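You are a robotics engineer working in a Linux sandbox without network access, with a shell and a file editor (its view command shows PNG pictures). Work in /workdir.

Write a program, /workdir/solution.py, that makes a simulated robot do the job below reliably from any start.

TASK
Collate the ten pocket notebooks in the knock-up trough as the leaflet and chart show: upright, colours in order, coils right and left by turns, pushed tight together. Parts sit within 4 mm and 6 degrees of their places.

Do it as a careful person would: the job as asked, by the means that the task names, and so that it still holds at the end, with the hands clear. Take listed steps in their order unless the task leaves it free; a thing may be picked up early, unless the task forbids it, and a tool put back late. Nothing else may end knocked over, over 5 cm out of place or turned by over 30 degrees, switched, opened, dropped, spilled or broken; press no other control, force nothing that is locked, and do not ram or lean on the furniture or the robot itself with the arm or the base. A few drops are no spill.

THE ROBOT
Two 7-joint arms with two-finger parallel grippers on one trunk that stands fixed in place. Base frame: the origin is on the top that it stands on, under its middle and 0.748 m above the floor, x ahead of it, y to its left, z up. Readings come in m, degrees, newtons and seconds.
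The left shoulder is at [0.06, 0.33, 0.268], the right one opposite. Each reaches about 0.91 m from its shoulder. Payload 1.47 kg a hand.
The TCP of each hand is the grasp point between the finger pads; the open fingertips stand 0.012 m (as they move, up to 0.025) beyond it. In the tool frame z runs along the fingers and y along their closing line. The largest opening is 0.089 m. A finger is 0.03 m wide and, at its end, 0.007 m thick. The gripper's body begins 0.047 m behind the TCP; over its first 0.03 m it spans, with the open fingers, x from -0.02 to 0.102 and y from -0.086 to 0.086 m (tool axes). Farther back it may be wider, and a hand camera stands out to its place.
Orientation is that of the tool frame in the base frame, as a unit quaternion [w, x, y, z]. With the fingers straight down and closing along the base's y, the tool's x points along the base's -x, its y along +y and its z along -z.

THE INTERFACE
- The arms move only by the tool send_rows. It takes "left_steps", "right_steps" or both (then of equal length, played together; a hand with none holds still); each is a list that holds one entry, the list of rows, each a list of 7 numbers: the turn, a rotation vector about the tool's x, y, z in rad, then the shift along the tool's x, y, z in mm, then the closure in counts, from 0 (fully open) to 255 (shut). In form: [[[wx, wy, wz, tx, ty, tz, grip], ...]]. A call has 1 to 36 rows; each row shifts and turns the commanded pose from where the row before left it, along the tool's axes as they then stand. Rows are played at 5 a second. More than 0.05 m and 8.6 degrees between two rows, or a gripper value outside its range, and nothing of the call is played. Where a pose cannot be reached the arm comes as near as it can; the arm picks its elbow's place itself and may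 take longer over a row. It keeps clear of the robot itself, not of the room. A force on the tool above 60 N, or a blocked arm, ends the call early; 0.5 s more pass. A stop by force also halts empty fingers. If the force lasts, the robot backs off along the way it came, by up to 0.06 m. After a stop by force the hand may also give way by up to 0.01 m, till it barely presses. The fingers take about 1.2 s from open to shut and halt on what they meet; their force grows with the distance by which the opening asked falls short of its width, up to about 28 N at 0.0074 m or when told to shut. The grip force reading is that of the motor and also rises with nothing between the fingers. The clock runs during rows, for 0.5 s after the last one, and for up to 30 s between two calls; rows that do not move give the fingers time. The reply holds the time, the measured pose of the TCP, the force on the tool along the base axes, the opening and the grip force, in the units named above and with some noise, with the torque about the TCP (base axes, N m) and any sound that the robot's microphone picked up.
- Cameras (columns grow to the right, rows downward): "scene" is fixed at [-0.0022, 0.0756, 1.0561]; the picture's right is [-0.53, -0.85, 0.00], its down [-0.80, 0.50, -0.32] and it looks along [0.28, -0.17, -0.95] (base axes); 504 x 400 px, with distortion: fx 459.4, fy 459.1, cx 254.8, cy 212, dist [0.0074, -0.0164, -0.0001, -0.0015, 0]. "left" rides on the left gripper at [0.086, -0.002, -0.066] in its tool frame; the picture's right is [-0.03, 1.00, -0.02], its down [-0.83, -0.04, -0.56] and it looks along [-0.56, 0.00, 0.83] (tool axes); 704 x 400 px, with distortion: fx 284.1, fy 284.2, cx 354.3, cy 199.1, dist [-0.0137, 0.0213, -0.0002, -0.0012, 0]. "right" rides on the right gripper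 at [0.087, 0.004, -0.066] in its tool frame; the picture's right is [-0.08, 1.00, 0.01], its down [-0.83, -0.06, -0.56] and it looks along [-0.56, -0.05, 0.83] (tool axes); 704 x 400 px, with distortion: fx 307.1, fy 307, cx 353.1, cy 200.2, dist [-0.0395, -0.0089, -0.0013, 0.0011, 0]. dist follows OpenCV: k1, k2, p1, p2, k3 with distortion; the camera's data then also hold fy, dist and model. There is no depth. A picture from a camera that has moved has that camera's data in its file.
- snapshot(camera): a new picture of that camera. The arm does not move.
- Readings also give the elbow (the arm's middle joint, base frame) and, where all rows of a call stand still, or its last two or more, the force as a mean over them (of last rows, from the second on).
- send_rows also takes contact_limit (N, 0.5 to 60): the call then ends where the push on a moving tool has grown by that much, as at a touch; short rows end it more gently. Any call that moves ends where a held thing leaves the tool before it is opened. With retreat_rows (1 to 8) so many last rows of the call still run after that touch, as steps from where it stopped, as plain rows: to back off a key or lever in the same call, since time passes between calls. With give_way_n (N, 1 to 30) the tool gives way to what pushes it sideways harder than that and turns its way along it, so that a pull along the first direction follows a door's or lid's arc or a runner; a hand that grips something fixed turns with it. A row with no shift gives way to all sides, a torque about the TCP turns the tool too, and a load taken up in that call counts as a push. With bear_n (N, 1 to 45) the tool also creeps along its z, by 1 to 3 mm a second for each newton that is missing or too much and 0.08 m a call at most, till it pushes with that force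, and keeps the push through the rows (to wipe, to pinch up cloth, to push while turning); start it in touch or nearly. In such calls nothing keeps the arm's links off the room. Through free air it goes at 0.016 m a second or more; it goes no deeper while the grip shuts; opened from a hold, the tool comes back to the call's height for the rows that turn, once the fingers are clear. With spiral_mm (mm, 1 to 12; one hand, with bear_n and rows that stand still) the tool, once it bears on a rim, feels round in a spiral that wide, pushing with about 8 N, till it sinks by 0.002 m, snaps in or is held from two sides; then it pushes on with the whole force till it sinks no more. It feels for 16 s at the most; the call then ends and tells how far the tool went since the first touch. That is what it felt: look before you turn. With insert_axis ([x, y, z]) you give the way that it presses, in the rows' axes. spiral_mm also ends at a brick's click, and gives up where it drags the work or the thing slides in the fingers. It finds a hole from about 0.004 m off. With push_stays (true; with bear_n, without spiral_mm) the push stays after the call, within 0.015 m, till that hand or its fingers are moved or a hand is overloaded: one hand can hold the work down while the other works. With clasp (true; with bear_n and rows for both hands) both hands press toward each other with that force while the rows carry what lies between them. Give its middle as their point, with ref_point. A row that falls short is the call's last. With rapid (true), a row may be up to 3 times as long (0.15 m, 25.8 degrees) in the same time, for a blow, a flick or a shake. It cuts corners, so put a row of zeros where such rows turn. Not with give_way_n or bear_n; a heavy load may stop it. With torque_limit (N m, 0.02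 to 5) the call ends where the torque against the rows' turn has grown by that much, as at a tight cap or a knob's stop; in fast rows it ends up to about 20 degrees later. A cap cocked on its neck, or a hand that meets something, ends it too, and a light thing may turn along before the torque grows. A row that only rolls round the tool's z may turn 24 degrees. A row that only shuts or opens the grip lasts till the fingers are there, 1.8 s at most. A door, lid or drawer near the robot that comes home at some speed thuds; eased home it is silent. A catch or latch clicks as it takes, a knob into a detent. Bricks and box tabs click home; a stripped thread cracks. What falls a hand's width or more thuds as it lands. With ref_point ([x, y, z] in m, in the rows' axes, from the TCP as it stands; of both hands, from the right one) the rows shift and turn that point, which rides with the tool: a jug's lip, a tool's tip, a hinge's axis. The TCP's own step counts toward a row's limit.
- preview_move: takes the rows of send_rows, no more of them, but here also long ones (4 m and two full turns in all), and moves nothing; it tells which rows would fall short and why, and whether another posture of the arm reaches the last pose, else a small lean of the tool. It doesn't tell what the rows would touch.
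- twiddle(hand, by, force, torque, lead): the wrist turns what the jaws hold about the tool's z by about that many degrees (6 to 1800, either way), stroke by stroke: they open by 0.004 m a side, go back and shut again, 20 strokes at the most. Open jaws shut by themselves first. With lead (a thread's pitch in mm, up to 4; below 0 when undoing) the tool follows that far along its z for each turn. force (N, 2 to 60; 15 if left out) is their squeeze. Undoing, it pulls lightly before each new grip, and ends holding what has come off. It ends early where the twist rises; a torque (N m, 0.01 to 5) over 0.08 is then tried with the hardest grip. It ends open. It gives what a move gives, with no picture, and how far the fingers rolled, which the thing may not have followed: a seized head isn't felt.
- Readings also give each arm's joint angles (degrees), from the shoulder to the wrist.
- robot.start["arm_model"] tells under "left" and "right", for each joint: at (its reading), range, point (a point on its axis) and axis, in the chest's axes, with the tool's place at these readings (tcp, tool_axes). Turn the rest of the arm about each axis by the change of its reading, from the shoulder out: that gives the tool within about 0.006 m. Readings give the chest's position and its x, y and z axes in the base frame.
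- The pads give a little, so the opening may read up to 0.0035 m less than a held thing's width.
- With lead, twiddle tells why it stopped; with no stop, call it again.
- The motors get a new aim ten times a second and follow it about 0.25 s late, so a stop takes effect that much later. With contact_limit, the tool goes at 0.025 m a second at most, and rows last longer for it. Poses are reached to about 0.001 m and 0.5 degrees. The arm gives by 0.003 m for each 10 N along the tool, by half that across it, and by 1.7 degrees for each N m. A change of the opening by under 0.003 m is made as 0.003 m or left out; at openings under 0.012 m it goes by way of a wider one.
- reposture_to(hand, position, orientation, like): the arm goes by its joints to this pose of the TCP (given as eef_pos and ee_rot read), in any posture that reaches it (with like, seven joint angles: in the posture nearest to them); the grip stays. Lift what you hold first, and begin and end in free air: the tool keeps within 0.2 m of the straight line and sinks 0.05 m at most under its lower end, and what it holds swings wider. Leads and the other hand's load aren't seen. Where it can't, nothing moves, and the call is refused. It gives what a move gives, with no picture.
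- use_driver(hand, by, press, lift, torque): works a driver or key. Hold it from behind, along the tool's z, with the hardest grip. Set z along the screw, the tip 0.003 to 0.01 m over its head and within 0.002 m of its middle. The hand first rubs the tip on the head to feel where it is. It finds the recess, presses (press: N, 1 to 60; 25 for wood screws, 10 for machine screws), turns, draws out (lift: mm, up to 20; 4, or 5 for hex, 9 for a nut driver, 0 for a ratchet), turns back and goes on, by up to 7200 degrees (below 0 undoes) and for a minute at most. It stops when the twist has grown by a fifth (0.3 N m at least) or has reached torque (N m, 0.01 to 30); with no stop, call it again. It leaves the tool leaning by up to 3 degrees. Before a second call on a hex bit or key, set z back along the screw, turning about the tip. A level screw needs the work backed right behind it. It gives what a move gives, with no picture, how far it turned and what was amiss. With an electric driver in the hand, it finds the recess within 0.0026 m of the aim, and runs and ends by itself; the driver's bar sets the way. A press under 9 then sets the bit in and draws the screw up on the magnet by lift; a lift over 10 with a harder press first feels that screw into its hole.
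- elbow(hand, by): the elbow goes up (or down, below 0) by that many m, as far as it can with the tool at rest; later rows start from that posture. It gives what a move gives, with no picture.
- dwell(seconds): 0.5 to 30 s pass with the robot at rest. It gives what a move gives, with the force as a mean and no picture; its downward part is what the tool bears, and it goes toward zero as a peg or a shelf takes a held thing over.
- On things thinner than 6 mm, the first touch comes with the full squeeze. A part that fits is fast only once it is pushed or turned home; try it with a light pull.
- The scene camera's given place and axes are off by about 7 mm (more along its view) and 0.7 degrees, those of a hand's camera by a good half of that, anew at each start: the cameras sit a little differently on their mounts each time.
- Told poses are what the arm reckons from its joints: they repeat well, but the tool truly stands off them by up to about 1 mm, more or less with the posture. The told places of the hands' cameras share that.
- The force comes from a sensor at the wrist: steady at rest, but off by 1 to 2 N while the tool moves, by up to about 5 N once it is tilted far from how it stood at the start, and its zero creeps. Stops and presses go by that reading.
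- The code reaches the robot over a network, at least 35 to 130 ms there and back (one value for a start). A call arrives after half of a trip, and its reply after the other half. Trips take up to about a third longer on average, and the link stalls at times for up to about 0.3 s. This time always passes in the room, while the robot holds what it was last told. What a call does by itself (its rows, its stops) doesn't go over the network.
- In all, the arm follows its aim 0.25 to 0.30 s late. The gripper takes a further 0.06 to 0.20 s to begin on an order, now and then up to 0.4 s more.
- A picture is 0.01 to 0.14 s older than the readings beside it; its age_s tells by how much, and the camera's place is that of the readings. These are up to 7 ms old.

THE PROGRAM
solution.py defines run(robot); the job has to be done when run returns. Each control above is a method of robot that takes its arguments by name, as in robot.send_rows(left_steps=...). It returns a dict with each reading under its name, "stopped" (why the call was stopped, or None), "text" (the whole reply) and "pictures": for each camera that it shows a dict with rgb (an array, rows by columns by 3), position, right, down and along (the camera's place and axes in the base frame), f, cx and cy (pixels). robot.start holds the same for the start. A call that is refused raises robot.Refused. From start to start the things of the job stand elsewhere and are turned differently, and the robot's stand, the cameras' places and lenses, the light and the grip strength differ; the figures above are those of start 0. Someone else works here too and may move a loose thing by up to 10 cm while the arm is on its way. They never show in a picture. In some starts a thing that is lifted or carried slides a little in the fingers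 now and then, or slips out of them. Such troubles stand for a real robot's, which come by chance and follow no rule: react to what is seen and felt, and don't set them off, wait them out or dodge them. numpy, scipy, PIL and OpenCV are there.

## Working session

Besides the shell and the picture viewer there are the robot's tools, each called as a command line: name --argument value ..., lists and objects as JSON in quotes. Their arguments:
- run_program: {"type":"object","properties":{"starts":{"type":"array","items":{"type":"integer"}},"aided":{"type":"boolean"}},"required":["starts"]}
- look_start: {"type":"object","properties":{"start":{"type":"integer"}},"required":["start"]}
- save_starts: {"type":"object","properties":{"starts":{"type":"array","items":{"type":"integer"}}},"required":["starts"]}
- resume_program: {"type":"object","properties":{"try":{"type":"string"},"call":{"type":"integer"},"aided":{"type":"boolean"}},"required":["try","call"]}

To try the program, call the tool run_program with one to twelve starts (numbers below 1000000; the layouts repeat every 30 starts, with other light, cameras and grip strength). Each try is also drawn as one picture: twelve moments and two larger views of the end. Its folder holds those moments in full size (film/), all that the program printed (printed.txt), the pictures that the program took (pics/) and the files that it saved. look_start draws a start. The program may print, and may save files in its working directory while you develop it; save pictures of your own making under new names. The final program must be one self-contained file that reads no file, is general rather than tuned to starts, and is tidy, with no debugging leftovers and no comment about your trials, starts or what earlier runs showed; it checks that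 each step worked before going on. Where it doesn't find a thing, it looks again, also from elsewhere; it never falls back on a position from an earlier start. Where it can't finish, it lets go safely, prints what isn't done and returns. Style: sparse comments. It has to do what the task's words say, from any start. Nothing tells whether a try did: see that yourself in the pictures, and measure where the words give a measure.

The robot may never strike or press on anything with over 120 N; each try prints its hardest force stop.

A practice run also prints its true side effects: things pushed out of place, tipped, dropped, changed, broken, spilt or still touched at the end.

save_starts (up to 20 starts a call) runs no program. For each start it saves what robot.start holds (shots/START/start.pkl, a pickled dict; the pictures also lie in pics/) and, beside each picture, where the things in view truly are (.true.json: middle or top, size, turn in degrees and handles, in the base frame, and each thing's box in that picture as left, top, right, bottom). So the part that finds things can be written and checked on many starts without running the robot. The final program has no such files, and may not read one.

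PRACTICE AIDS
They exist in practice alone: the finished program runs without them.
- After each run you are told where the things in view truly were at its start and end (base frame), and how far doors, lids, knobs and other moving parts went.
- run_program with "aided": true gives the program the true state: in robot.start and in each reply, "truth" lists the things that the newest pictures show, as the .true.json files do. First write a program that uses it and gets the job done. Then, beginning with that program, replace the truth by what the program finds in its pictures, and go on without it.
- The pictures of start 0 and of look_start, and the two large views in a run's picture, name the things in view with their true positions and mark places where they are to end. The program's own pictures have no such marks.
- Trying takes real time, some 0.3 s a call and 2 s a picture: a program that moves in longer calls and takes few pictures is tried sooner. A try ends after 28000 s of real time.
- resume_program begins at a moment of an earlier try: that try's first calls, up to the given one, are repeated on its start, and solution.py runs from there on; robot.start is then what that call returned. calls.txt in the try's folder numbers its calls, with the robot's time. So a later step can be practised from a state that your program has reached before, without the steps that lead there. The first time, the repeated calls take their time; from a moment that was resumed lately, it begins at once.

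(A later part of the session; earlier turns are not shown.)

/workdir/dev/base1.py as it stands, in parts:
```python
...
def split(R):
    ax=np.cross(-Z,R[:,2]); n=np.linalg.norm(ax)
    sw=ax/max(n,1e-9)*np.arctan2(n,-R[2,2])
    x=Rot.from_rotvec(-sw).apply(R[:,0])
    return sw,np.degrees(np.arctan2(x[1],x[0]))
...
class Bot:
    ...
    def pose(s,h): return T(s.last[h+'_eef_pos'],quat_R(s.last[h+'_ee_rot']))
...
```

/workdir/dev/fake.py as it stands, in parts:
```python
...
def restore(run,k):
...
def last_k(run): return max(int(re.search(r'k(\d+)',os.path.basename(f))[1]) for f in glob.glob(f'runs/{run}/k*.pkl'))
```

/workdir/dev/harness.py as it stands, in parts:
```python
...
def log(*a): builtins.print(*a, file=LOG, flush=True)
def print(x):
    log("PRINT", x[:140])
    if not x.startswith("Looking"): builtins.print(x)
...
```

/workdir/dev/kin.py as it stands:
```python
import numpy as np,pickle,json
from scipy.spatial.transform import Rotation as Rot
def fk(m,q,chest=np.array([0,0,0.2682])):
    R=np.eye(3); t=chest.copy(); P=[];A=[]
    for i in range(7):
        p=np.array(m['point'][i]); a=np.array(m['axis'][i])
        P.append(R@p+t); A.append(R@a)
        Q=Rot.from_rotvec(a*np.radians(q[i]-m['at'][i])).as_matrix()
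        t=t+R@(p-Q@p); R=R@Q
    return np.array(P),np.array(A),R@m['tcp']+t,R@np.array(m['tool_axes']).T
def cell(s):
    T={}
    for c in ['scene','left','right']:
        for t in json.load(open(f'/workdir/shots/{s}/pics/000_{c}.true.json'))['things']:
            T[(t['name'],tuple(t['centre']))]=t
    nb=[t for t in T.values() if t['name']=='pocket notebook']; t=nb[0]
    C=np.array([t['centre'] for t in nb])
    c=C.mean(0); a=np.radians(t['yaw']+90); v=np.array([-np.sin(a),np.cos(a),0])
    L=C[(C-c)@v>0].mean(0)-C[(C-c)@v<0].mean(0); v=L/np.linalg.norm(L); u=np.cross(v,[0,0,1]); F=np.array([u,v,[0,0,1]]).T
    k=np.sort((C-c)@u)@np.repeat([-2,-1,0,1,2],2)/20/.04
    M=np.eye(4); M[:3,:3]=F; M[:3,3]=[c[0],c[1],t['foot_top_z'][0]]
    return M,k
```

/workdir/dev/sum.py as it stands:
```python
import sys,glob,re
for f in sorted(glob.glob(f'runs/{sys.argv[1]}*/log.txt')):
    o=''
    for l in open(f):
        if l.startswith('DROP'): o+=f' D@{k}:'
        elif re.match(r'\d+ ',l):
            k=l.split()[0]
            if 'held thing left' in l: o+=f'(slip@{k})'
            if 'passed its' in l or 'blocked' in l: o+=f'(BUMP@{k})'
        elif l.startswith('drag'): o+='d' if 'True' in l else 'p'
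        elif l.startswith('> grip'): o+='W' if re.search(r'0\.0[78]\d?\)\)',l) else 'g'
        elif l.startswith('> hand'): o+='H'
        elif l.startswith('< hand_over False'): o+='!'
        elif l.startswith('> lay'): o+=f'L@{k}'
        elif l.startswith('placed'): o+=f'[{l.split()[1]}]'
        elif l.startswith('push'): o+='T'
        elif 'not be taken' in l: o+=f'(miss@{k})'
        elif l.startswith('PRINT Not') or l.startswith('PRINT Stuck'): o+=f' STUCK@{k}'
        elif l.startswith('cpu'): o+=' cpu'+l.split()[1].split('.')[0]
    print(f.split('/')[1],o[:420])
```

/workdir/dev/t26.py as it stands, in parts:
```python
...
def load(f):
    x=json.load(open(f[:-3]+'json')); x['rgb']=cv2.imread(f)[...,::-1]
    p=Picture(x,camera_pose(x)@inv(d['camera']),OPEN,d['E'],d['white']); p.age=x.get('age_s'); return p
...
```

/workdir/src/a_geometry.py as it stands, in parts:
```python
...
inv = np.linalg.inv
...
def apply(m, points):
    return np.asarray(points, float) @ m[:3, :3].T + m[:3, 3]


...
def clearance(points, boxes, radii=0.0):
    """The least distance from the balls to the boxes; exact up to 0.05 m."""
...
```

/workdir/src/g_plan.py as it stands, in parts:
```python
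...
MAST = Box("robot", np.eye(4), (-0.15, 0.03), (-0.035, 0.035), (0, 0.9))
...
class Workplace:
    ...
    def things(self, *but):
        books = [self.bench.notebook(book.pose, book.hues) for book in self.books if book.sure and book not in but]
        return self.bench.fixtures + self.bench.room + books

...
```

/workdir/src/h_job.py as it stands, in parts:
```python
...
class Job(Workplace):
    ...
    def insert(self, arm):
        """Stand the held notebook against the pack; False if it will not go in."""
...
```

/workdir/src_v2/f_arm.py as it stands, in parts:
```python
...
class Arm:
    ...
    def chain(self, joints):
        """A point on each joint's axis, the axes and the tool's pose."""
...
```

run_program --starts '[2,4,6,7,8,10,11,12,18,26,5,22]' --aided true

```text
start 2: the program ran to its end; ended at 1396 s after 608 calls; force stops 0; side effects: none; picture: runs/040_start2/film.png
truly, at the start (base frame, m): pocket notebook middle [0.35, 0.139, 0.062], turned -97.0 degrees; pocket notebook middle [0.388, 0.135, 0.062], turned -97.0 degrees; pocket notebook middle [0.426, 0.13, 0.062], turned -97.0 degrees; pocket notebook middle [0.275, 0.148, 0.062], turned -97.0 degrees; pocket notebook middle [0.226, -0.249, 0.062], turned -97.0 degrees; pocket notebook middle [0.264, -0.253, 0.062], turned -97.0 degrees; pocket notebook middle [0.301, -0.258, 0.062], turned -97.0 degrees; pocket notebook middle [0.339, -0.262, 0.062], turned -97.0 degrees; pocket notebook middle [0.313, 0.144, 0.062], turned -97.0 degrees; pocket notebook middle [0.377, -0.267, 0.062], turned -97.0 degrees; collating chart middle [0.564, -0.315, 0.204], turned -97.0 degrees; leaflet middle [0.615, 0.099, 0.203], turned -95.0 degrees
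truly, at the end (base frame, m): pocket notebook middle [0.369, -0.064, 0.073], turned 83.0 degrees; pocket notebook middle [0.362, -0.062, 0.076], turned -97.0 degrees; pocket notebook middle [0.354, -0.062, 0.078], turned 83.0 degrees; pocket notebook middle [0.347, -0.061, 0.081], turned -97.0 degrees; pocket notebook middle [0.34, -0.062, 0.084], turned 83.0 degrees; pocket notebook middle [0.333, -0.059, 0.086], turned -97.0 degrees; pocket notebook middle [0.326, -0.059, 0.089], turned 83.0 degrees; pocket notebook middle [0.319, -0.057, 0.091], turned -97.0 degrees; pocket notebook middle [0.312, -0.057, 0.094], turned 83.0 degrees; pocket notebook middle [0.304, -0.056, 0.097], turned -97.0 degrees

start 4: the program ran to its end; ended at 1997 s after 755 calls; force stops 0; side effects: none; picture: runs/040_start4/film.png
truly, at the start (base frame, m): pocket notebook middle [0.208, 0.153, 0.071], turned -77.0 degrees; pocket notebook middle [0.247, 0.162, 0.071], turned -77.0 degrees; pocket notebook middle [0.285, 0.171, 0.071], turned -77.0 degrees; pocket notebook middle [0.13, 0.135, 0.071], turned -77.0 degrees; pocket notebook middle [0.219, -0.255, 0.071], turned -77.0 degrees; pocket notebook middle [0.258, -0.246, 0.071], turned -77.0 degrees; pocket notebook middle [0.297, -0.237, 0.071], turned -77.0 degrees; pocket notebook middle [0.336, -0.228, 0.071], turned -77.0 degrees; pocket notebook middle [0.169, 0.144, 0.071], turned -77.0 degrees; pocket notebook middle [0.375, -0.219, 0.071], turned -77.0 degrees; leaflet middle [0.467, 0.209, 0.2], turned -78.0 degrees; collating chart middle [0.563, -0.202, 0.211], turned -77.0 degrees
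truly, at the end (base frame, m): pocket notebook middle [0.297, -0.031, 0.083], turned 103.0 degrees; pocket notebook middle [0.253, -0.041, 0.099], turned 103.0 degrees; pocket notebook middle [0.26, -0.039, 0.097], turned -77.0 degrees; pocket notebook middle [0.275, -0.036, 0.091], turned -77.0 degrees; pocket notebook middle [0.268, -0.04, 0.094], turned 103.0 degrees; pocket notebook middle [0.283, -0.037, 0.088], turned 103.0 degrees; pocket notebook middle [0.289, -0.033, 0.086], turned -77.0 degrees; pocket notebook middle [0.246, -0.043, 0.102], turned -77.0 degrees; pocket notebook middle [0.239, -0.046, 0.105], turned 103.0 degrees; pocket notebook middle [0.231, -0.047, 0.108], turned -77.0 degrees

start 6: the program ran to its end; ended at 1221 s after 530 calls; force stops 0; side effects: none; picture: runs/040_start6/film.png
truly, at the start (base frame, m): pocket notebook middle [0.334, 0.151, 0.064], turned -98.0 degrees; pocket notebook middle [0.374, 0.145, 0.064], turned -98.0 degrees; pocket notebook middle [0.415, 0.139, 0.064], turned -98.0 degrees; pocket notebook middle [0.252, 0.162, 0.064], turned -98.0 degrees; pocket notebook middle [0.197, -0.234, 0.064], turned -98.0 degrees; pocket notebook middle [0.238, -0.24, 0.064], turned -98.0 degrees; pocket notebook middle [0.278, -0.245, 0.064], turned -98.0 degrees; pocket notebook middle [0.319, -0.251, 0.064], turned -98.0 degrees; pocket notebook middle [0.293, 0.156, 0.064], turned -98.0 degrees; pocket notebook middle [0.36, -0.257, 0.064], turned -98.0 degrees; collating chart middle [0.54, -0.307, 0.204], turned -98.0 degrees; leaflet middle [0.6, 0.1, 0.192], turned -101.0 degrees
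truly, at the end (base frame, m): pocket notebook middle [0.353, -0.052, 0.076], turned 82.0 degrees; pocket notebook middle [0.345, -0.052, 0.079], turned -98.0 degrees; pocket notebook middle [0.337, -0.053, 0.082], turned 82.0 degrees; pocket notebook middle [0.33, -0.052, 0.085], turned -98.0 degrees; pocket notebook middle [0.322, -0.051, 0.088], turned 82.0 degrees; pocket notebook middle [0.314, -0.05, 0.09], turned -98.0 degrees; pocket notebook middle [0.307, -0.048, 0.093], turned 82.0 degrees; pocket notebook middle [0.299, -0.046, 0.096], turned -98.0 degrees; pocket notebook middle [0.291, -0.047, 0.099], turned 82.0 degrees; pocket notebook middle [0.284, -0.045, 0.102], turned -98.0 degrees

start 7: the program ran to its end; ended at 1968 s after 753 calls; force stops 0; side effects: none; picture: runs/040_start7/film.png
truly, at the start (base frame, m): pocket notebook middle [0.23, 0.181, 0.071], turned -76.0 degrees; pocket notebook middle [0.269, 0.191, 0.071], turned -76.0 degrees; pocket notebook middle [0.307, 0.201, 0.071], turned -76.0 degrees; pocket notebook middle [0.154, 0.162, 0.071], turned -76.0 degrees; pocket notebook middle [0.254, -0.226, 0.071], turned -76.0 degrees; pocket notebook middle [0.292, -0.216, 0.071], turned -76.0 degrees; pocket notebook middle [0.33, -0.206, 0.071], turned -76.0 degrees; pocket notebook middle [0.368, -0.196, 0.071], turned -76.0 degrees; pocket notebook middle [0.192, 0.171, 0.071], turned -76.0 degrees; pocket notebook middle [0.407, -0.186, 0.071], turned -76.0 degrees; leaflet middle [0.493, 0.244, 0.213], turned -76.0 degrees; collating chart middle [0.595, -0.155, 0.198], turned -76.0 degrees
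truly, at the end (base frame, m): pocket notebook middle [0.327, 0.0, 0.082], turned 104.0 degrees; pocket notebook middle [0.32, -0.004, 0.085], turned -76.0 degrees; pocket notebook middle [0.312, -0.004, 0.088], turned 104.0 degrees; pocket notebook middle [0.305, -0.005, 0.09], turned -75.0 degrees; pocket notebook middle [0.298, -0.008, 0.093], turned 104.0 degrees; pocket notebook middle [0.29, -0.009, 0.096], turned -76.0 degrees; pocket notebook middle [0.284, -0.013, 0.099], turned 104.0 degrees; pocket notebook middle [0.276, -0.012, 0.101], turned -76.0 degrees; pocket notebook middle [0.269, -0.014, 0.104], turned 104.0 degrees; pocket notebook middle [0.262, -0.017, 0.107], turned -76.0 degrees

start 8: the program ran to its end; ended at 1224 s after 531 calls; force stops 1, the hardest at 153 N; side effects: none; picture: runs/040_start8/film.png
truly, at the start (base frame, m): pocket notebook middle [0.317, 0.049, 0.065], turned -94.0 degrees; pocket notebook middle [0.358, 0.046, 0.065], turned -94.0 degrees; pocket notebook middle [0.399, 0.043, 0.065], turned -94.0 degrees; pocket notebook middle [0.235, 0.054, 0.065], turned -94.0 degrees; pocket notebook middle [0.21, -0.345, 0.065], turned -94.0 degrees; pocket notebook middle [0.251, -0.348, 0.065], turned -94.0 degrees; pocket notebook middle [0.292, -0.351, 0.065], turned -94.0 degrees; pocket notebook middle [0.332, -0.353, 0.065], turned -94.0 degrees; pocket notebook middle [0.276, 0.051, 0.065], turned -94.0 degrees; pocket notebook middle [0.373, -0.356, 0.065], turned -94.0 degrees; collating chart middle [0.567, -0.384, 0.193], turned -94.0 degrees; leaflet middle [0.583, 0.027, 0.202], turned -94.0 degrees
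truly, at the end (base frame, m): pocket notebook middle [0.351, -0.152, 0.076], turned 86.0 degrees; pocket notebook middle [0.343, -0.152, 0.079], turned -94.0 degrees; pocket notebook middle [0.335, -0.153, 0.082], turned 86.0 degrees; pocket notebook middle [0.328, -0.151, 0.085], turned -94.0 degrees; pocket notebook middle [0.32, -0.153, 0.088], turned 86.0 degrees; pocket notebook middle [0.312, -0.151, 0.09], turned -94.0 degrees; pocket notebook middle [0.305, -0.15, 0.093], turned 86.0 degrees; pocket notebook middle [0.297, -0.151, 0.096], turned -94.0 degrees; pocket notebook middle [0.289, -0.152, 0.099], turned 86.0 degrees; pocket notebook middle [0.281, -0.15, 0.102], turned -94.0 degrees

start 10: the program ran to its end; ended at 1494 s after 500 calls; force stops 0; side effects: none; picture: runs/040_start10/film.png
truly, at the start (base frame, m): pocket notebook middle [0.294, 0.183, 0.071], turned -98.0 degrees; pocket notebook middle [0.334, 0.177, 0.071], turned -98.0 degrees; pocket notebook middle [0.373, 0.172, 0.071], turned -98.0 degrees; pocket notebook middle [0.215, 0.195, 0.071], turned -98.0 degrees; pocket notebook middle [0.157, -0.201, 0.071], turned -98.0 degrees; pocket notebook middle [0.197, -0.207, 0.071], turned -98.0 degrees; pocket notebook middle [0.236, -0.213, 0.071], turned -98.0 degrees; pocket notebook middle [0.276, -0.218, 0.071], turned -98.0 degrees; pocket notebook middle [0.254, 0.189, 0.071], turned -98.0 degrees; pocket notebook middle [0.316, -0.224, 0.071], turned -98.0 degrees; collating chart middle [0.5, -0.276, 0.217], turned -98.0 degrees; leaflet middle [0.561, 0.139, 0.198], turned -98.0 degrees
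truly, at the end (base frame, m): pocket notebook middle [0.313, -0.022, 0.083], turned 82.0 degrees; pocket notebook middle [0.306, -0.02, 0.086], turned -98.0 degrees; pocket notebook middle [0.298, -0.018, 0.089], turned 82.0 degrees; pocket notebook middle [0.291, -0.017, 0.092], turned -98.0 degrees; pocket notebook middle [0.283, -0.017, 0.094], turned 82.0 degrees; pocket notebook middle [0.275, -0.017, 0.097], turned -98.0 degrees; pocket notebook middle [0.387, -0.142, 0.003], turned 61.0 degrees; pocket notebook middle [0.314, 0.332, 0.012], turned 173.0 degrees; pocket notebook middle [0.254, 0.189, 0.071], turned -98.0 degrees; pocket notebook middle [0.313, 0.314, 0.003], turned 172.0 degrees
Not done: the next notebook cannot be grasped; 6 of 10 notebooks are in the pack.

start 11: the program ran to its end; ended at 1392 s after 631 calls; force stops 0; side effects: none; picture: runs/040_start11/film.png
truly, at the start (base frame, m): pocket notebook middle [0.331, 0.177, 0.064], turned -80.0 degrees; pocket notebook middle [0.368, 0.184, 0.064], turned -80.0 degrees; pocket notebook middle [0.404, 0.19, 0.064], turned -80.0 degrees; pocket notebook middle [0.257, 0.164, 0.064], turned -80.0 degrees; pocket notebook middle [0.325, -0.23, 0.064], turned -80.0 degrees; pocket notebook middle [0.362, -0.223, 0.064], turned -80.0 degrees; pocket notebook middle [0.399, -0.217, 0.064], turned -80.0 degrees; pocket notebook middle [0.436, -0.211, 0.064], turned -80.0 degrees; pocket notebook middle [0.294, 0.171, 0.064], turned -80.0 degrees; pocket notebook middle [0.473, -0.204, 0.064], turned -80.0 degrees; leaflet middle [0.599, 0.207, 0.199], turned -82.0 degrees; collating chart middle [0.663, -0.18, 0.195], turned -80.0 degrees
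truly, at the end (base frame, m): pocket notebook middle [0.407, -0.012, 0.076], turned 100.0 degrees; pocket notebook middle [0.4, -0.013, 0.078], turned -80.0 degrees; pocket notebook middle [0.393, -0.014, 0.081], turned 100.0 degrees; pocket notebook middle [0.386, -0.017, 0.083], turned -80.0 degrees; pocket notebook middle [0.379, -0.019, 0.086], turned 100.0 degrees; pocket notebook middle [0.372, -0.018, 0.088], turned -80.0 degrees; pocket notebook middle [0.365, -0.02, 0.091], turned 100.0 degrees; pocket notebook middle [0.358, -0.02, 0.093], turned -80.0 degrees; pocket notebook middle [0.351, -0.023, 0.096], turned 100.0 degrees; pocket notebook middle [0.344, -0.023, 0.099], turned -80.0 degrees

start 12: the program ran to its end; ended at 1255 s after 516 calls; force stops 0; side effects: none; picture: runs/040_start12/film.png
truly, at the start (base frame, m): pocket notebook middle [0.296, 0.076, 0.069], turned -96.0 degrees; pocket notebook middle [0.335, 0.072, 0.069], turned -96.0 degrees; pocket notebook middle [0.375, 0.068, 0.069], turned -96.0 degrees; pocket notebook middle [0.217, 0.084, 0.069], turned -96.0 degrees; pocket notebook middle [0.178, -0.314, 0.069], turned -96.0 degrees; pocket notebook middle [0.217, -0.318, 0.069], turned -96.0 degrees; pocket notebook middle [0.257, -0.322, 0.069], turned -96.0 degrees; pocket notebook middle [0.296, -0.326, 0.069], turned -96.0 degrees; pocket notebook middle [0.256, 0.08, 0.069], turned -96.0 degrees; pocket notebook middle [0.336, -0.33, 0.069], turned -96.0 degrees; leaflet middle [0.564, 0.045, 0.216], turned -96.0 degrees; collating chart middle [0.523, -0.373, 0.202], turned -96.0 degrees
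truly, at the end (base frame, m): pocket notebook middle [0.324, -0.129, 0.081], turned 84.0 degrees; pocket notebook middle [0.317, -0.127, 0.084], turned -96.0 degrees; pocket notebook middle [0.309, -0.126, 0.086], turned 84.0 degrees; pocket notebook middle [0.302, -0.125, 0.089], turned -96.0 degrees; pocket notebook middle [0.294, -0.124, 0.092], turned 84.0 degrees; pocket notebook middle [0.287, -0.124, 0.095], turned -96.0 degrees; pocket notebook middle [0.279, -0.124, 0.097], turned 84.0 degrees; pocket notebook middle [0.272, -0.123, 0.1], turned -96.0 degrees; pocket notebook middle [0.265, -0.121, 0.103], turned 84.0 degrees; pocket notebook middle [0.257, -0.121, 0.105], turned -96.0 degrees

start 18: the program ran to its end; ended at 979 s after 495 calls; force stops 0; side effects: none; picture: runs/040_start18/film.png
truly, at the start (base frame, m): pocket notebook middle [0.219, 0.181, 0.071], turned -82.0 degrees; pocket notebook middle [0.259, 0.187, 0.071], turned -82.0 degrees; pocket notebook middle [0.299, 0.193, 0.071], turned -82.0 degrees; pocket notebook middle [0.139, 0.169, 0.071], turned -82.0 degrees; pocket notebook middle [0.198, -0.226, 0.071], turned -82.0 degrees; pocket notebook middle [0.238, -0.22, 0.071], turned -82.0 degrees; pocket notebook middle [0.278, -0.214, 0.071], turned -82.0 degrees; pocket notebook middle [0.318, -0.208, 0.071], turned -82.0 degrees; pocket notebook middle [0.179, 0.175, 0.071], turned -82.0 degrees; pocket notebook middle [0.358, -0.202, 0.071], turned -82.0 degrees; collating chart middle [0.549, -0.199, 0.209], turned -82.0 degrees; leaflet middle [0.487, 0.216, 0.211], turned -82.0 degrees
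truly, at the end (base frame, m): pocket notebook middle [0.297, -0.009, 0.083], turned 98.0 degrees; pocket notebook middle [0.289, -0.009, 0.086], turned -82.0 degrees; pocket notebook middle [0.282, -0.01, 0.089], turned 98.0 degrees; pocket notebook middle [0.274, -0.012, 0.092], turned -82.0 degrees; pocket notebook middle [0.266, -0.012, 0.094], turned 98.0 degrees; pocket notebook middle [0.259, -0.016, 0.097], turned -82.0 degrees; pocket notebook middle [0.251, -0.015, 0.1], turned 98.0 degrees; pocket notebook middle [0.244, -0.016, 0.103], turned -82.0 degrees; pocket notebook middle [0.237, -0.019, 0.105], turned 98.0 degrees; pocket notebook middle [0.229, -0.019, 0.108], turned -82.0 degrees

start 26: the program ran to its end; ended at 3076 s after 1062 calls; force stops 0; side effects: none; picture: runs/040_start26/film.png
truly, at the start (base frame, m): pocket notebook middle [0.213, 0.192, 0.068], turned -76.0 degrees; pocket notebook middle [0.253, 0.202, 0.068], turned -76.0 degrees; pocket notebook middle [0.293, 0.212, 0.068], turned -76.0 degrees; pocket notebook middle [0.132, 0.173, 0.068], turned -76.0 degrees; pocket notebook middle [0.225, -0.216, 0.068], turned -76.0 degrees; pocket notebook middle [0.266, -0.206, 0.068], turned -76.0 degrees; pocket notebook middle [0.306, -0.197, 0.068], turned -76.0 degrees; pocket notebook middle [0.347, -0.187, 0.068], turned -76.0 degrees; pocket notebook middle [0.172, 0.183, 0.068], turned -76.0 degrees; pocket notebook middle [0.387, -0.177, 0.068], turned -76.0 degrees; leaflet middle [0.473, 0.25, 0.208], turned -76.0 degrees; collating chart middle [0.572, -0.158, 0.21], turned -76.0 degrees
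truly, at the end (base frame, m): pocket notebook middle [0.306, 0.008, 0.081], turned 104.0 degrees; pocket notebook middle [0.298, 0.006, 0.084], turned -76.0 degrees; pocket notebook middle [0.29, 0.006, 0.086], turned 104.0 degrees; pocket notebook middle [0.283, 0.003, 0.089], turned -76.0 degrees; pocket notebook middle [0.275, 0.003, 0.092], turned 104.0 degrees; pocket notebook middle [0.267, 0.001, 0.095], turned -76.0 degrees; pocket notebook middle [0.26, -0.003, 0.098], turned 104.0 degrees; pocket notebook middle [0.251, -0.376, -0.002], turned -81.0 degrees; pocket notebook middle [0.173, 0.183, 0.068], turned -76.0 degrees; pocket notebook middle [0.228, -0.47, 0.003], turned -33.0 degrees
Not done: the next notebook cannot be grasped; 7 of 10 notebooks are in the pack.

start 5: the program ran to its end; ended at 1192 s after 547 calls; force stops 0; side effects: none; picture: runs/040_start5/film.png
truly, at the start (base frame, m): pocket notebook middle [0.354, 0.229, 0.068], turned -103.0 degrees; pocket notebook middle [0.392, 0.221, 0.068], turned -103.0 degrees; pocket notebook middle [0.43, 0.212, 0.068], turned -103.0 degrees; pocket notebook middle [0.277, 0.247, 0.068], turned -103.0 degrees; pocket notebook middle [0.188, -0.143, 0.068], turned -103.0 degrees; pocket notebook middle [0.226, -0.152, 0.068], turned -103.0 degrees; pocket notebook middle [0.265, -0.161, 0.068], turned -103.0 degrees; pocket notebook middle [0.303, -0.17, 0.068], turned -103.0 degrees; pocket notebook middle [0.315, 0.238, 0.068], turned -103.0 degrees; pocket notebook middle [0.342, -0.178, 0.068], turned -103.0 degrees; collating chart middle [0.523, -0.245, 0.208], turned -103.0 degrees; leaflet middle [0.616, 0.164, 0.204], turned -103.0 degrees
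truly, at the end (base frame, m): pocket notebook middle [0.356, 0.022, 0.079], turned 77.0 degrees; pocket notebook middle [0.349, 0.024, 0.082], turned -103.0 degrees; pocket notebook middle [0.342, 0.026, 0.085], turned 77.0 degrees; pocket notebook middle [0.334, 0.027, 0.087], turned -103.0 degrees; pocket notebook middle [0.328, 0.031, 0.09], turned 77.0 degrees; pocket notebook middle [0.32, 0.03, 0.093], turned -103.0 degrees; pocket notebook middle [0.313, 0.034, 0.095], turned 77.0 degrees; pocket notebook middle [0.306, 0.036, 0.098], turned -103.0 degrees; pocket notebook middle [0.298, 0.035, 0.101], turned 77.0 degrees; pocket notebook middle [0.291, 0.037, 0.104], turned -103.0 degrees

start 22: the program ran to its end; ended at 746 s after 366 calls; force stops 0; side effects: none; picture: runs/040_start22/film.png
truly, at the start (base frame, m): pocket notebook middle [0.326, 0.225, 0.065], turned -99.0 degrees; pocket notebook middle [0.364, 0.219, 0.065], turned -99.0 degrees; pocket notebook middle [0.401, 0.214, 0.065], turned -99.0 degrees; pocket notebook middle [0.25, 0.237, 0.065], turned -99.0 degrees; pocket notebook middle [0.19, -0.159, 0.065], turned -99.0 degrees; pocket notebook middle [0.227, -0.164, 0.065], turned -99.0 degrees; pocket notebook middle [0.265, -0.17, 0.065], turned -99.0 degrees; pocket notebook middle [0.303, -0.176, 0.065], turned -99.0 degrees; pocket notebook middle [0.288, 0.231, 0.065], turned -99.0 degrees; pocket notebook middle [0.34, -0.182, 0.065], turned -99.0 degrees; collating chart middle [0.525, -0.236, 0.211], turned -99.0 degrees; leaflet middle [0.589, 0.18, 0.203], turned -99.0 degrees
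truly, at the end (base frame, m): pocket notebook middle [0.339, 0.02, 0.076], turned 81.0 degrees; pocket notebook middle [0.332, 0.022, 0.078], turned -99.0 degrees; pocket notebook middle [0.325, 0.023, 0.081], turned 81.0 degrees; pocket notebook middle [0.318, 0.025, 0.084], turned -99.0 degrees; pocket notebook middle [0.31, 0.024, 0.086], turned 81.0 degrees; pocket notebook middle [0.303, 0.025, 0.089], turned -99.0 degrees; pocket notebook middle [0.296, 0.026, 0.091], turned 81.0 degrees; pocket notebook middle [0.289, 0.028, 0.094], turned -99.0 degrees; pocket notebook middle [0.282, 0.028, 0.097], turned 81.0 degrees; pocket notebook middle [0.275, 0.03, 0.099], turned -99.0 degrees
```

```bash
cd /workdir; python3 dev/sum.py 040; grep -n -B14 -A6 'passed its\|blocked' runs/040_start8/log.txt | cut -c1-190
```

```text
040_start10 g[0]g[1]g[2]g[3]g[4]g[5]g D@140:gL@166ddgL@227pddppdppdppdpd STUCK@499 cpu852
040_start11 g D@26:pdpWH(slip@125)WHg[0]g D@178:WH!L@200WHg[1]Tg[2]g D@288:gHg[3]g D@345:WHg[4]g D@405:g[5]g[6]g D@479:gHgHg[7]g[8]g D@568:WHg[9]T cpu290
040_start12 g D@26:pWHg[0]g[1]g D@132:pgL@181pddppWHg[2]g[3]g[4]g[5]g[6]g[7]WHg[8]g[9]T cpu647
040_start18 g(slip@23)g D@40:gHgHgHgg[0]g[1]Tg D@218:g[2]g[3]g D@291:g[4]g D@338:g[5]g[6]g[7]g D@430:g[8]g[9]T cpu140
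040_start2 g[0]g D@45:WHg[1]g D@112:gHg[2]g D@182:pWHg[3]g D@250:pWHgHg[4]g[5]g[6]g D@402:ppWH(slip@464)WHg[7]g[8]g D@540:WHg[9]T cpu507
040_start22 g[0]g[1]Tg[2]Tg[3]Tg D@123:pWHg[4]g[5]g D@212:gHg[6]g[7]g D@293:WHg[8]g[9]T cpu119
040_start26 g D@26:g[0]g[1]g D@88:WHg[2]g D@142:g[3]g D@196:WHg[4]g D@255:gHg[5]g D@315:dpgL@393 D@395:gL@419ppdWHg[6]ppW(miss@579)W(miss@591)W(miss@603)W(miss@615)pppW(miss@684)W(miss@702)W(miss@713)W(miss@725)W(miss@736)W(miss@747)W(miss@758)W(miss@770)W(miss@783)pW(miss@813)W(miss@824)W(miss@835)W(miss@846)W(miss@857)W(miss@868)pW(miss@893)W(miss@904)ppppddppp STUCK@1061 cpu2335
040_start4 g D@26:g[0]g D@78:ppgL@158gL@189(slip@190)g D@218:pppg[1]TpW(slip@356)WHg[2]g[3]WHg[4]g D@466:g[5]WH(slip@520)WHg[6]g D@588:WHg(BUMP@629)(BUMP@631)(BUMP@635)(BUMP@647)[7]g D@665:WHg[8]g[9]T cpu1228
040_start5 g D@26:WHgHg[0]g[1]g D@129:WHgHg[2]g D@196:WHg[3]g D@261:ddppWHg[4]g[5]g D@426:g[6]g[7]g D@487:g[8]g[9]T cpu426
040_start6 g D@26:WHg[0]g[1]g[2]g[3]g D@153:gHgHg[4]g D@231:ppppgHg[5]g[6]g[7]g D@403:pWHg[8]g[9]T cpu450
040_start7 g[0]g D@45:pgL@99ppWHg[1]g D@208:ddgL@278 D@280:ppWHg[2]WHg[3]g D@404:gL@436 D@438:pppgL@509 D@511:pWHg[4]g[5]g D@602:gHgHg[6]WHg[7]g[8]WHg[9]T cpu1021
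040_start8 g D@26:gHg[0]g[1]g[2]g D@129:WHgHg[3]g D@209:(BUMP@234)ppWHg[4]g D@332:g[5]g D@384:pgHg[6]g[7]g[8]g[9]T cpu503
278-221 snap 30
279-222 repost r 447.8 [  2. -73. 245.] [ 15. -49.  -1. 155.  11.  70. -71.] F [0.9, -0.9, -0.3] o 0.0887 
280-223 snap 31
281-224 repost r 451.5 [-14.  -2. 242.] [ 50. -51.   2. 160. -22.  60.  68.] F [0.6, -0.7, 0.0] o 0.0887 
282-225 snap 32
283-226 repost r 453.6 [ -2.  11. 256.] [ 34. -34.   2. 143.   4.  71. 132.] F [0.2, -0.7, -0.4] o 0.0887 
284-227 snap 33
285-find 8 0.85 4.71 [ -6.4 -11.2  -3.6   2.1]
286-228 repost r 464.2 [-130.  -21.  130.] [ 56. -51.   2. 172.   0.  62.  64.] F [0.7, -0.7, -0.3] o 0.0887 
287-229 snap 34
288-230 repost r 475.5 [-110.   14.  230.] [ 54. -45.   3. 153.   1.  76.  64.] F [0.4, -1.0, -0.5] o 0.0887 
289-231 repost r 478.8 [ 38.  20. 762.] [ 38.   0.  -4.  25.   0. 115.   0.] F [-0.1, -1.1, -0.2] o 0.0887 
290-232 reposture_to right [-162.   25.  -35.  151.  -15.   78. -157.] REFUSED it found no way there; nothing moved
291-233 repost r 481.6 [-154. -655.  306.] [-61.  13. -21.  88.  -7.  96. -79.] F [0.3, -0.9, -0.3] o 0.0887 
292:234 repost r 483.6 [-393. -342.   41.] [-103.   22.  -18.  136.  -14.   78. -115.] F [0.1, -0.5, 1.8] o 0.0884  force on the tool passed its limit at 153 N (the 
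293:PRINT Looking again: stopped (right hand): the force on the tool passed its limit at 153 N (the readings are from after the stop); the commanded p
294-> locate 234  
295-235 repost r 491.1 [-408. -355.  141.] [-101.   10.  -21.  132.  -17.   95. -118.] F [0.5, -0.9, -0.3] o 0.0887 
296-236 repost r 493.0 [-287.  -70.   59.] [-162.   24.  -35.  151.  -15.   78. -157.] F [0.2, -0.8, 0.1] o 0.0887 
297-237 snap 35
298-238 repost r 495.7 [-408. -356.  142.] [-102.    9.  -20.  132.  -18.   95. -118.] F [0.7, -0.6, -0.1] o 0.0887 
299-239 repost r 500.2 [-110.   14.  229.] [ 55. -45.   2. 153.   1.  76.  64.] F [0.6, -1.1, -0.1] o 0.0887 
```

View /workdir/runs/040_start8/film.png

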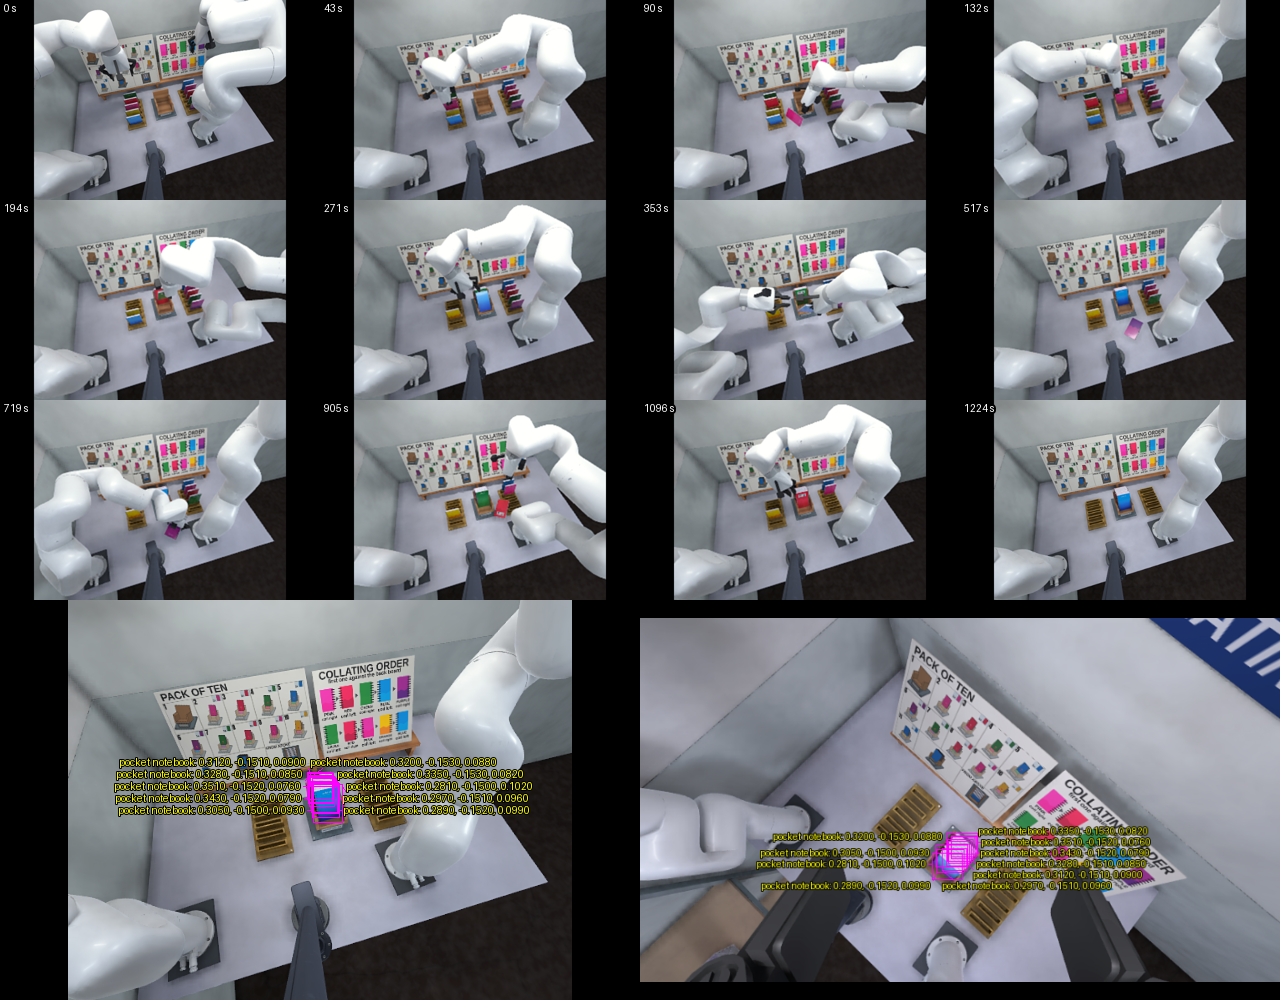

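```bash
cd /workdir && grep -n -B3 -A1 'passed its\|blocked' runs/040_start4/log.txt | cut -c1-230; ls runs/040_start8 | grep -v pkl; cat runs/040_start8/printed.txt | head; python3 - <<'EOF'
import pickle,numpy as np
np.set_printoptions(precision=3,suppress=True)
s=pickle.load(open('runs/040_start8/start.pkl','rb'))
for h in ('left','right'):
    m=s['arm_model'][h]; print(h,np.array(m['point'])[0],np.array(m['axis'])[0],m['range'])
d=pickle.load(open('runs/040_start8/k234.pkl','rb')); print(d['bench'][0]@[-.393,-.342,.041,1], d['bench'][0]@[-.287,-.07,.059,1],[b[0][:3,3] for b in d['books'] if not b[2]])
EOF
```

```text
837-626 repost l 1727.4 [ 28.  48. 305.] [-10. -65.  34. 161.  93.  79. -81.] F [1.3, -0.9, 0.6] o 0.0082 
838-lean 12
839-628 send_r l 1728.7 [ 12.  49. 234.] [  2. -59.  39. 170. 103.  66. -90.] F [1.5, -0.9, 0.4] o 0.0082 
840:629 send_r l 1730.1 [ 15.  49. 234.] [ 30. -46.  18. 168.  97.  43. -95.] F [1.2, -0.7, 0.2] o 0.0082 nd): the arm was blocked; the commanded pose is no
841-630 send_r l 1730.9 [ 14.  50. 233.] [ 30. -46.  18. 169.  97.  43. -95.] F [1.2, -0.7, 0.0] o 0.0082 
842:631 send_r l 1732.9 [ 11.  50. 233.] [ 24. -48.  23. 169.  96.  48. -92.] F [1.2, -0.8, 0.2] o 0.0082 nd): the arm was blocked (forearm on something out
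843:PRINT Looking again: stopped in row 2 (left hand): the arm was blocked (forearm on something outside); the commanded pose is now the measured one
844-> insert 631 left 
845-632 repost l 1734.6 [ 28.  48. 306.] [-10. -65.  34. 161.  93.  79. -81.] F [1.3, -0.9, 0.3] o 0.0082 
846-lean 12
847-634 send_r l 1736.8 [ 13.  49. 234.] [  2. -59.  39. 170. 103.  66. -90.] F [1.2, -0.8, 0.2] o 0.0082 
848:635 send_r l 1739.0 [ 22.  50. 232.] [ 25. -46.  21. 168.  97.  44. -95.] F [1.2, -0.8, 0.3] o 0.0082 nd): the arm was blocked (forearm on something out
849-636 send_r l 1739.8 [ 22.  50. 230.] [ 25. -46.  22. 168.  98.  44. -95.] F [1.2, -0.8, 0.4] o 0.0082 
--
857-644 send_r l 1751.7 [ -3.  51. 161.] [  25.  -36.   28.  172.  118.   44. -115.] F [1.8, -0.8, 1.3] o 0.0082 nd): the force on the tool changed by as much as w
858-645 send_r l 1752.9 [  1.  51. 160.] [  25.  -35.   28.  172.  118.   45. -115.] F [1.0, -0.8, 0.5] o 0.0082 
859-646 send_r l 1754.1 [  1.  51. 161.] [  25.  -35.   28.  172.  117.   45. -115.] F [-1.0, -1.1, 1.2] o 0.0144 
860:647 send_r l 1756.1 [  0.  52. 159.] [  88.  -35.  -36.  166.  125.   14. -143.] F [-0.6, -1.4, 1.2] o 0.014 nd): the arm was blocked (forearm on something out
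861:PRINT Looking again: stopped in row 2 (left hand): the arm was blocked (forearm on something outside); the commanded pose is now the measured one
862-> locate 647  
calls.txt
film
film.png
log.txt
pics
printed.txt
solution.py
left [0.06 0.33 0.  ] [ 0.  0. -1.] [[-175.0, 175.0], [-116.0, 118.0], [-175.0, 175.0], [-3.0, 181.0], [-175.0, 175.0], [-95.0, 178.0], [-175.0, 175.0]]
right [ 0.06 -0.33  0.  ] [0. 0. 1.] [[-175.0, 175.0], [-116.0, 118.0], [-175.0, 175.0], [-3.0, 181.0], [-175.0, 175.0], [-95.0, 178.0], [-175.0, 175.0]]
[-0.112 -0.467  0.043  1.   ] [ 0.011 -0.202  0.061  1.   ] [array([ 0.13 , -0.165, -0.005])]
```

```bash
cd /workdir/dev && cd .. && cat > /tmp/t.py <<'EOF'
import sys; sys.path.insert(0,'dev')
from fake import *
np.set_printoptions(precision=3)
j=restore('040_start4',631); a=j.left
for q in ([-10,-65,34,161,93,79,-81],[2,-59,39,170,103,66,-90],[30,-46,18,168,97,43,-95],[24,-48,23,169,96,48,-92],[25,-35,28,172,118,44,-115],[88,-35,-36,166,125,14,-143]):
    q=np.array(q,float); P,A,T=a.chain(q); B=inv(j.bench.pose)
    print('elbow',P[3],apply(B,P[3]),'wrist',P[5],'z',T[:3,2],'y',T[:3,1],[(b.kind,round(a.clearance(q,[b]),3)) for b in j.things()+[MAST] if a.clearance(q,[b])<0.05])
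print(a.grasp, j.bench.pose[:3,3])
EOF
python3 /tmp/t.py; sed -n '826,838p;850,875p' runs/040_start4/log.txt | cut -c1-150; ls runs/040_start4/film
```

```text
elbow [-0.178  0.258  0.431] [-0.352  0.388  0.422] wrist [0.17  0.214 0.444] z [ 0.108 -0.869 -0.483] y [-0.953 -0.229  0.2  ] []
elbow [-0.171  0.305  0.454] [-0.334  0.433  0.445] wrist [0.158 0.208 0.378] z [ 0.103 -0.868 -0.486] y [-0.949 -0.232  0.212] []
elbow [-0.101  0.404  0.507] [-0.243  0.513  0.499] wrist [0.159 0.201 0.387] z [ 0.085 -0.875 -0.476] y [-0.958 -0.203  0.204] [('wall', np.float64(-0.018))]
elbow [-0.118  0.386  0.5  ] [-0.264  0.5    0.491] wrist [0.158 0.203 0.382] z [ 0.065 -0.861 -0.505] y [-0.953 -0.204  0.225] [('wall', np.float64(-0.005))]
elbow [-0.068  0.362  0.535] [-0.221  0.466  0.526] wrist [0.159 0.192 0.329] z [ 0.097 -0.862 -0.497] y [-0.948 -0.232  0.216] [('wall', np.float64(0.029))]
elbow [0.086 0.464 0.532] [-0.048  0.531  0.524] wrist [0.189 0.183 0.349] z [ 0.087 -0.858 -0.506] y [-0.953 -0.219  0.208] [('wall', np.float64(-0.036))]
[[ 0.    -1.     0.     0.   ]
 [-0.5    0.    -0.866  0.049]
 [ 0.866  0.    -0.5    0.066]
 [ 0.     0.     0.     1.   ]] [ 0.251 -0.043  0.009]
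616 send_r l 1706.2 [127. 150. 755.] [ 25.   0.  10.  24.  -1. 115.   0.] F [1.4, -0.3, -0.1] o 0.0226 
617 repost l 1709.3 [-66.  31. 445.] [141. -38. -34. 108. -41.  98. 107.] F [0.9, -0.3, 0.3] o 0.0226 
> grip 618 left (np.float64(3.3), np.float64(0.008))
619 send_r l 1710.2 [-57.  24. 417.] [140. -40. -36. 113. -42.  94. 108.] F [0.6, -0.3, 0.0] o 0.0226 
620 send_r l 1712.3 [-47.  15. 380.] [140. -42. -40. 119. -45.  89. 109.] F [0.9, -0.3, 0.1] o 0.0226 
621 send_r l 1713.7 [-47.  16. 380.] [139. -42. -40. 119. -45.  89. 108.] F [1.0, 2.2, 0.4] o 0.0082 
622 send_r r 1714.7 [-66.  -7. 298.] [ 19. -64.  -0. 171.  69.  78. -58.] F [-0.4, -0.7, -1.4] o 0.0889 
623 send_r r 1716.5 [-65. -73. 323.] [ 12. -62. -15. 165.  54.  89. -58.] F [-0.1, -0.8, -1.6] o 0.0889 
> insert 623 left 
624 repost r 1720.2 [  68. -108.  756.] [ 32.  -0.   2.  25.   0. 115.  -0.] F [-0.3, -0.7, -2.1] o 0.0889 
625 repost l 1723.9 [126. 151. 755.] [ 44.   0.  -9.  24.  -0. 116.   1.] F [1.1, -0.2, -0.7] o 0.0082 
626 repost l 1727.4 [ 28.  48. 305.] [-10. -65.  34. 161.  93.  79. -81.] F [1.3, -0.9, 0.6] o 0.0082 
lean 12
637 send_r l 1741.8 [ 13.  45. 237.] [ 26. -46.  21. 168.  97.  45. -94.] F [1.4, -0.7, 0.4] o 0.0082 
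638 send_r l 1744.0 [  7.  45. 208.] [  26.  -43.   24.  169.  104.   44. -101.] F [1.1, -0.4, 0.4] o 0.0082 nd): the force on the tool changed by as 
639 send_r l 1744.8 [  8.  45. 207.] [  26.  -43.   24.  169.  104.   44. -101.] F [1.1, 0.5, 1.7] o 0.0082 
640 send_r l 1745.8 [  7.  46. 213.] [  27.  -44.   24.  170.  104.   44. -100.] F [1.3, -0.7, 0.3] o 0.0082 
641 send_r l 1746.9 [  7.  46. 208.] [  27.  -43.   24.  170.  106.   44. -101.] F [0.9, -0.5, 0.3] o 0.0082 nd): the force on the tool changed by as 
642 send_r l 1747.6 [  6.  47. 207.] [  27.  -43.   24.  170.  106.   44. -101.] F [1.6, 1.1, 2.3] o 0.0082 
643 send_r l 1748.6 [  8.  50. 212.] [  26.  -45.   22.  170.  103.   45. -100.] F [1.1, -0.7, 0.5] o 0.0082 
644 send_r l 1751.7 [ -3.  51. 161.] [  25.  -36.   28.  172.  118.   44. -115.] F [1.8, -0.8, 1.3] o 0.0082 nd): the force on the tool changed by as 
645 send_r l 1752.9 [  1.  51. 160.] [  25.  -35.   28.  172.  118.   45. -115.] F [1.0, -0.8, 0.5] o 0.0082 
646 send_r l 1754.1 [  1.  51. 161.] [  25.  -35.   28.  172.  117.   45. -115.] F [-1.0, -1.1, 1.2] o 0.0144 
647 send_r l 1756.1 [  0.  52. 159.] [  88.  -35.  -36.  166.  125.   14. -143.] F [-0.6, -1.4, 1.2] o 0.014 nd): the arm was blocked (forearm on some
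PRINT Looking again: stopped in row 2 (left hand): the arm was blocked (forearm on something outside); the commanded pose is now the measured one
> locate 647  
648 repost l 1759.9 [128. 151. 755.] [ 41.  -0.  -6.  25.  -0. 115.   0.] F [1.2, -0.2, 0.0] o 0.0144 
649 repost r 1763.7 [-55. -17. 226.] [ 35. -51.  36. 154.   7.  61. 143.] F [-0.5, -0.7, -1.4] o 0.0889 
650 snap 113
651 repost r 1765.0 [-55. -18. 326.] [ 21. -58.  36. 139.  13.  78. 129.] F [-0.7, -1.0, -0.9] o 0.0889 
652 repost r 1770.4 [-49.  80. 203.] [  78.   10.    4.  109.  -17.   95. -104.] F [-0.3, -1.1, -1.0] o 0.0889 
653 snap 114
654 repost r 1771.7 [ 12.  68. 217.] [  65.   18.   -2.   95.   -0.  103. -119.] F [-0.4, -1.1, -1.2] o 0.0889 
655 snap 115
find 3 0.98 6.03 [ 1.7 -1.1 -2.4 -2.7]
located 8
< LOC [-6.  1. 93.] n [ 0.9 -0.  -0.4] head [0.4 0.  0.9] err (array([ 0.2, -0.3, -0.4]), 21, 21)
placed 7 [-0.2  0.5  0.6 -1.7 13.4 -4.3]
> pick 655  
00_0s.png
01_38s.png
02_99s.png
03_146s.png
04_257s.png
05_402s.png
06_673s.png
07_982s.png
08_1248s.png
09_1460s.png
10_1796s.png
11_1997s.png
```

View /workdir/runs/040_start4/film.png

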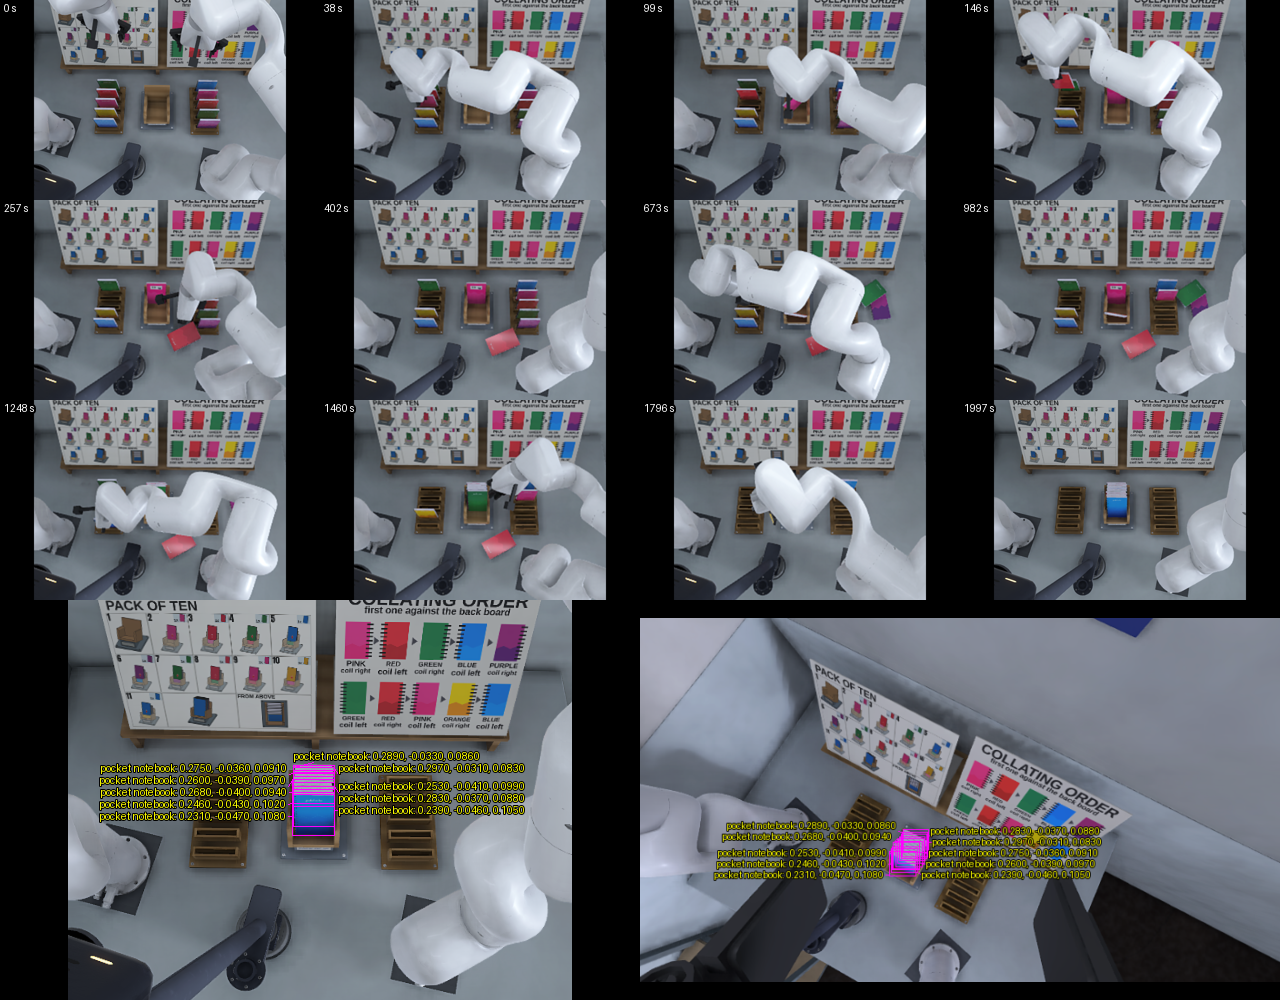

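```bash
cd /workdir && cat > dev/elbow.py <<'EOF'
from fake import *
R=[]
for f in sorted(glob.glob('runs/03[3-9]*/log.txt')+glob.glob('runs/04*/log.txt')):
    run=f.split('/')[1]
    try: j=restore(run,last_k(run))
    except Exception: continue
    walls=[b for b in j.bench.room if b.kind in('wall','shelves')]; prev={}
    for l in open(f):
        m=re.match(r'(\d+) (\w+) (\w) \S+ \[(.*?)\] \[(.*?)\] F',l)
        if not m: continue
        q=np.array(m[5].split(),float); a=j.left if m[3]=='l' else j.right
        if m[2]=='send_r' and m[3] in prev and (m[3]=='l' or q[3]>150): R.append((m[3]=='l',max(q[3],prev[m[3]][3]),abs(q[2]-prev[m[3]][2]),a.clearance(q,walls),q[1],run,m[1],q))
        prev[m[3]]=q
for left in (1,0):
  for lo,hi in ((0,140),(140,150),(150,155),(155,160),(160,164),(164,168),(168,190)):
    S=np.array([r[2:4] for r in R if r[0]==left and lo<=r[1]<hi])
    if len(S): print(left,lo,len(S),np.percentile(S[:,0],(50,90,99,100)),np.sort(S[:,1])[:4]*1000)
for r in sorted(R,key=lambda r:r[3])[:14]: print(r[5:],round(r[3],3))
EOF
PYTHONPATH=dev python3 dev/elbow.py
```

```text
Traceback (most recent call last):
  File "/workdir/dev/elbow.py", line 1, in <module>
    from fake import *
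  File "/workdir/dev/fake.py", line 1, in <module>
    import lib
  File "/workdir/dev/lib.py", line 3, in <module>
    sys.path.insert(0,'/workdir'); from mont import mont
                                   ^^^^^^^^^^^^^^^^^^^^^
  File "/workdir/mont.py", line 1, in <module>
    import cv2,numpy as np,sys
ModuleNotFoundError: No module named 'cv2'
```

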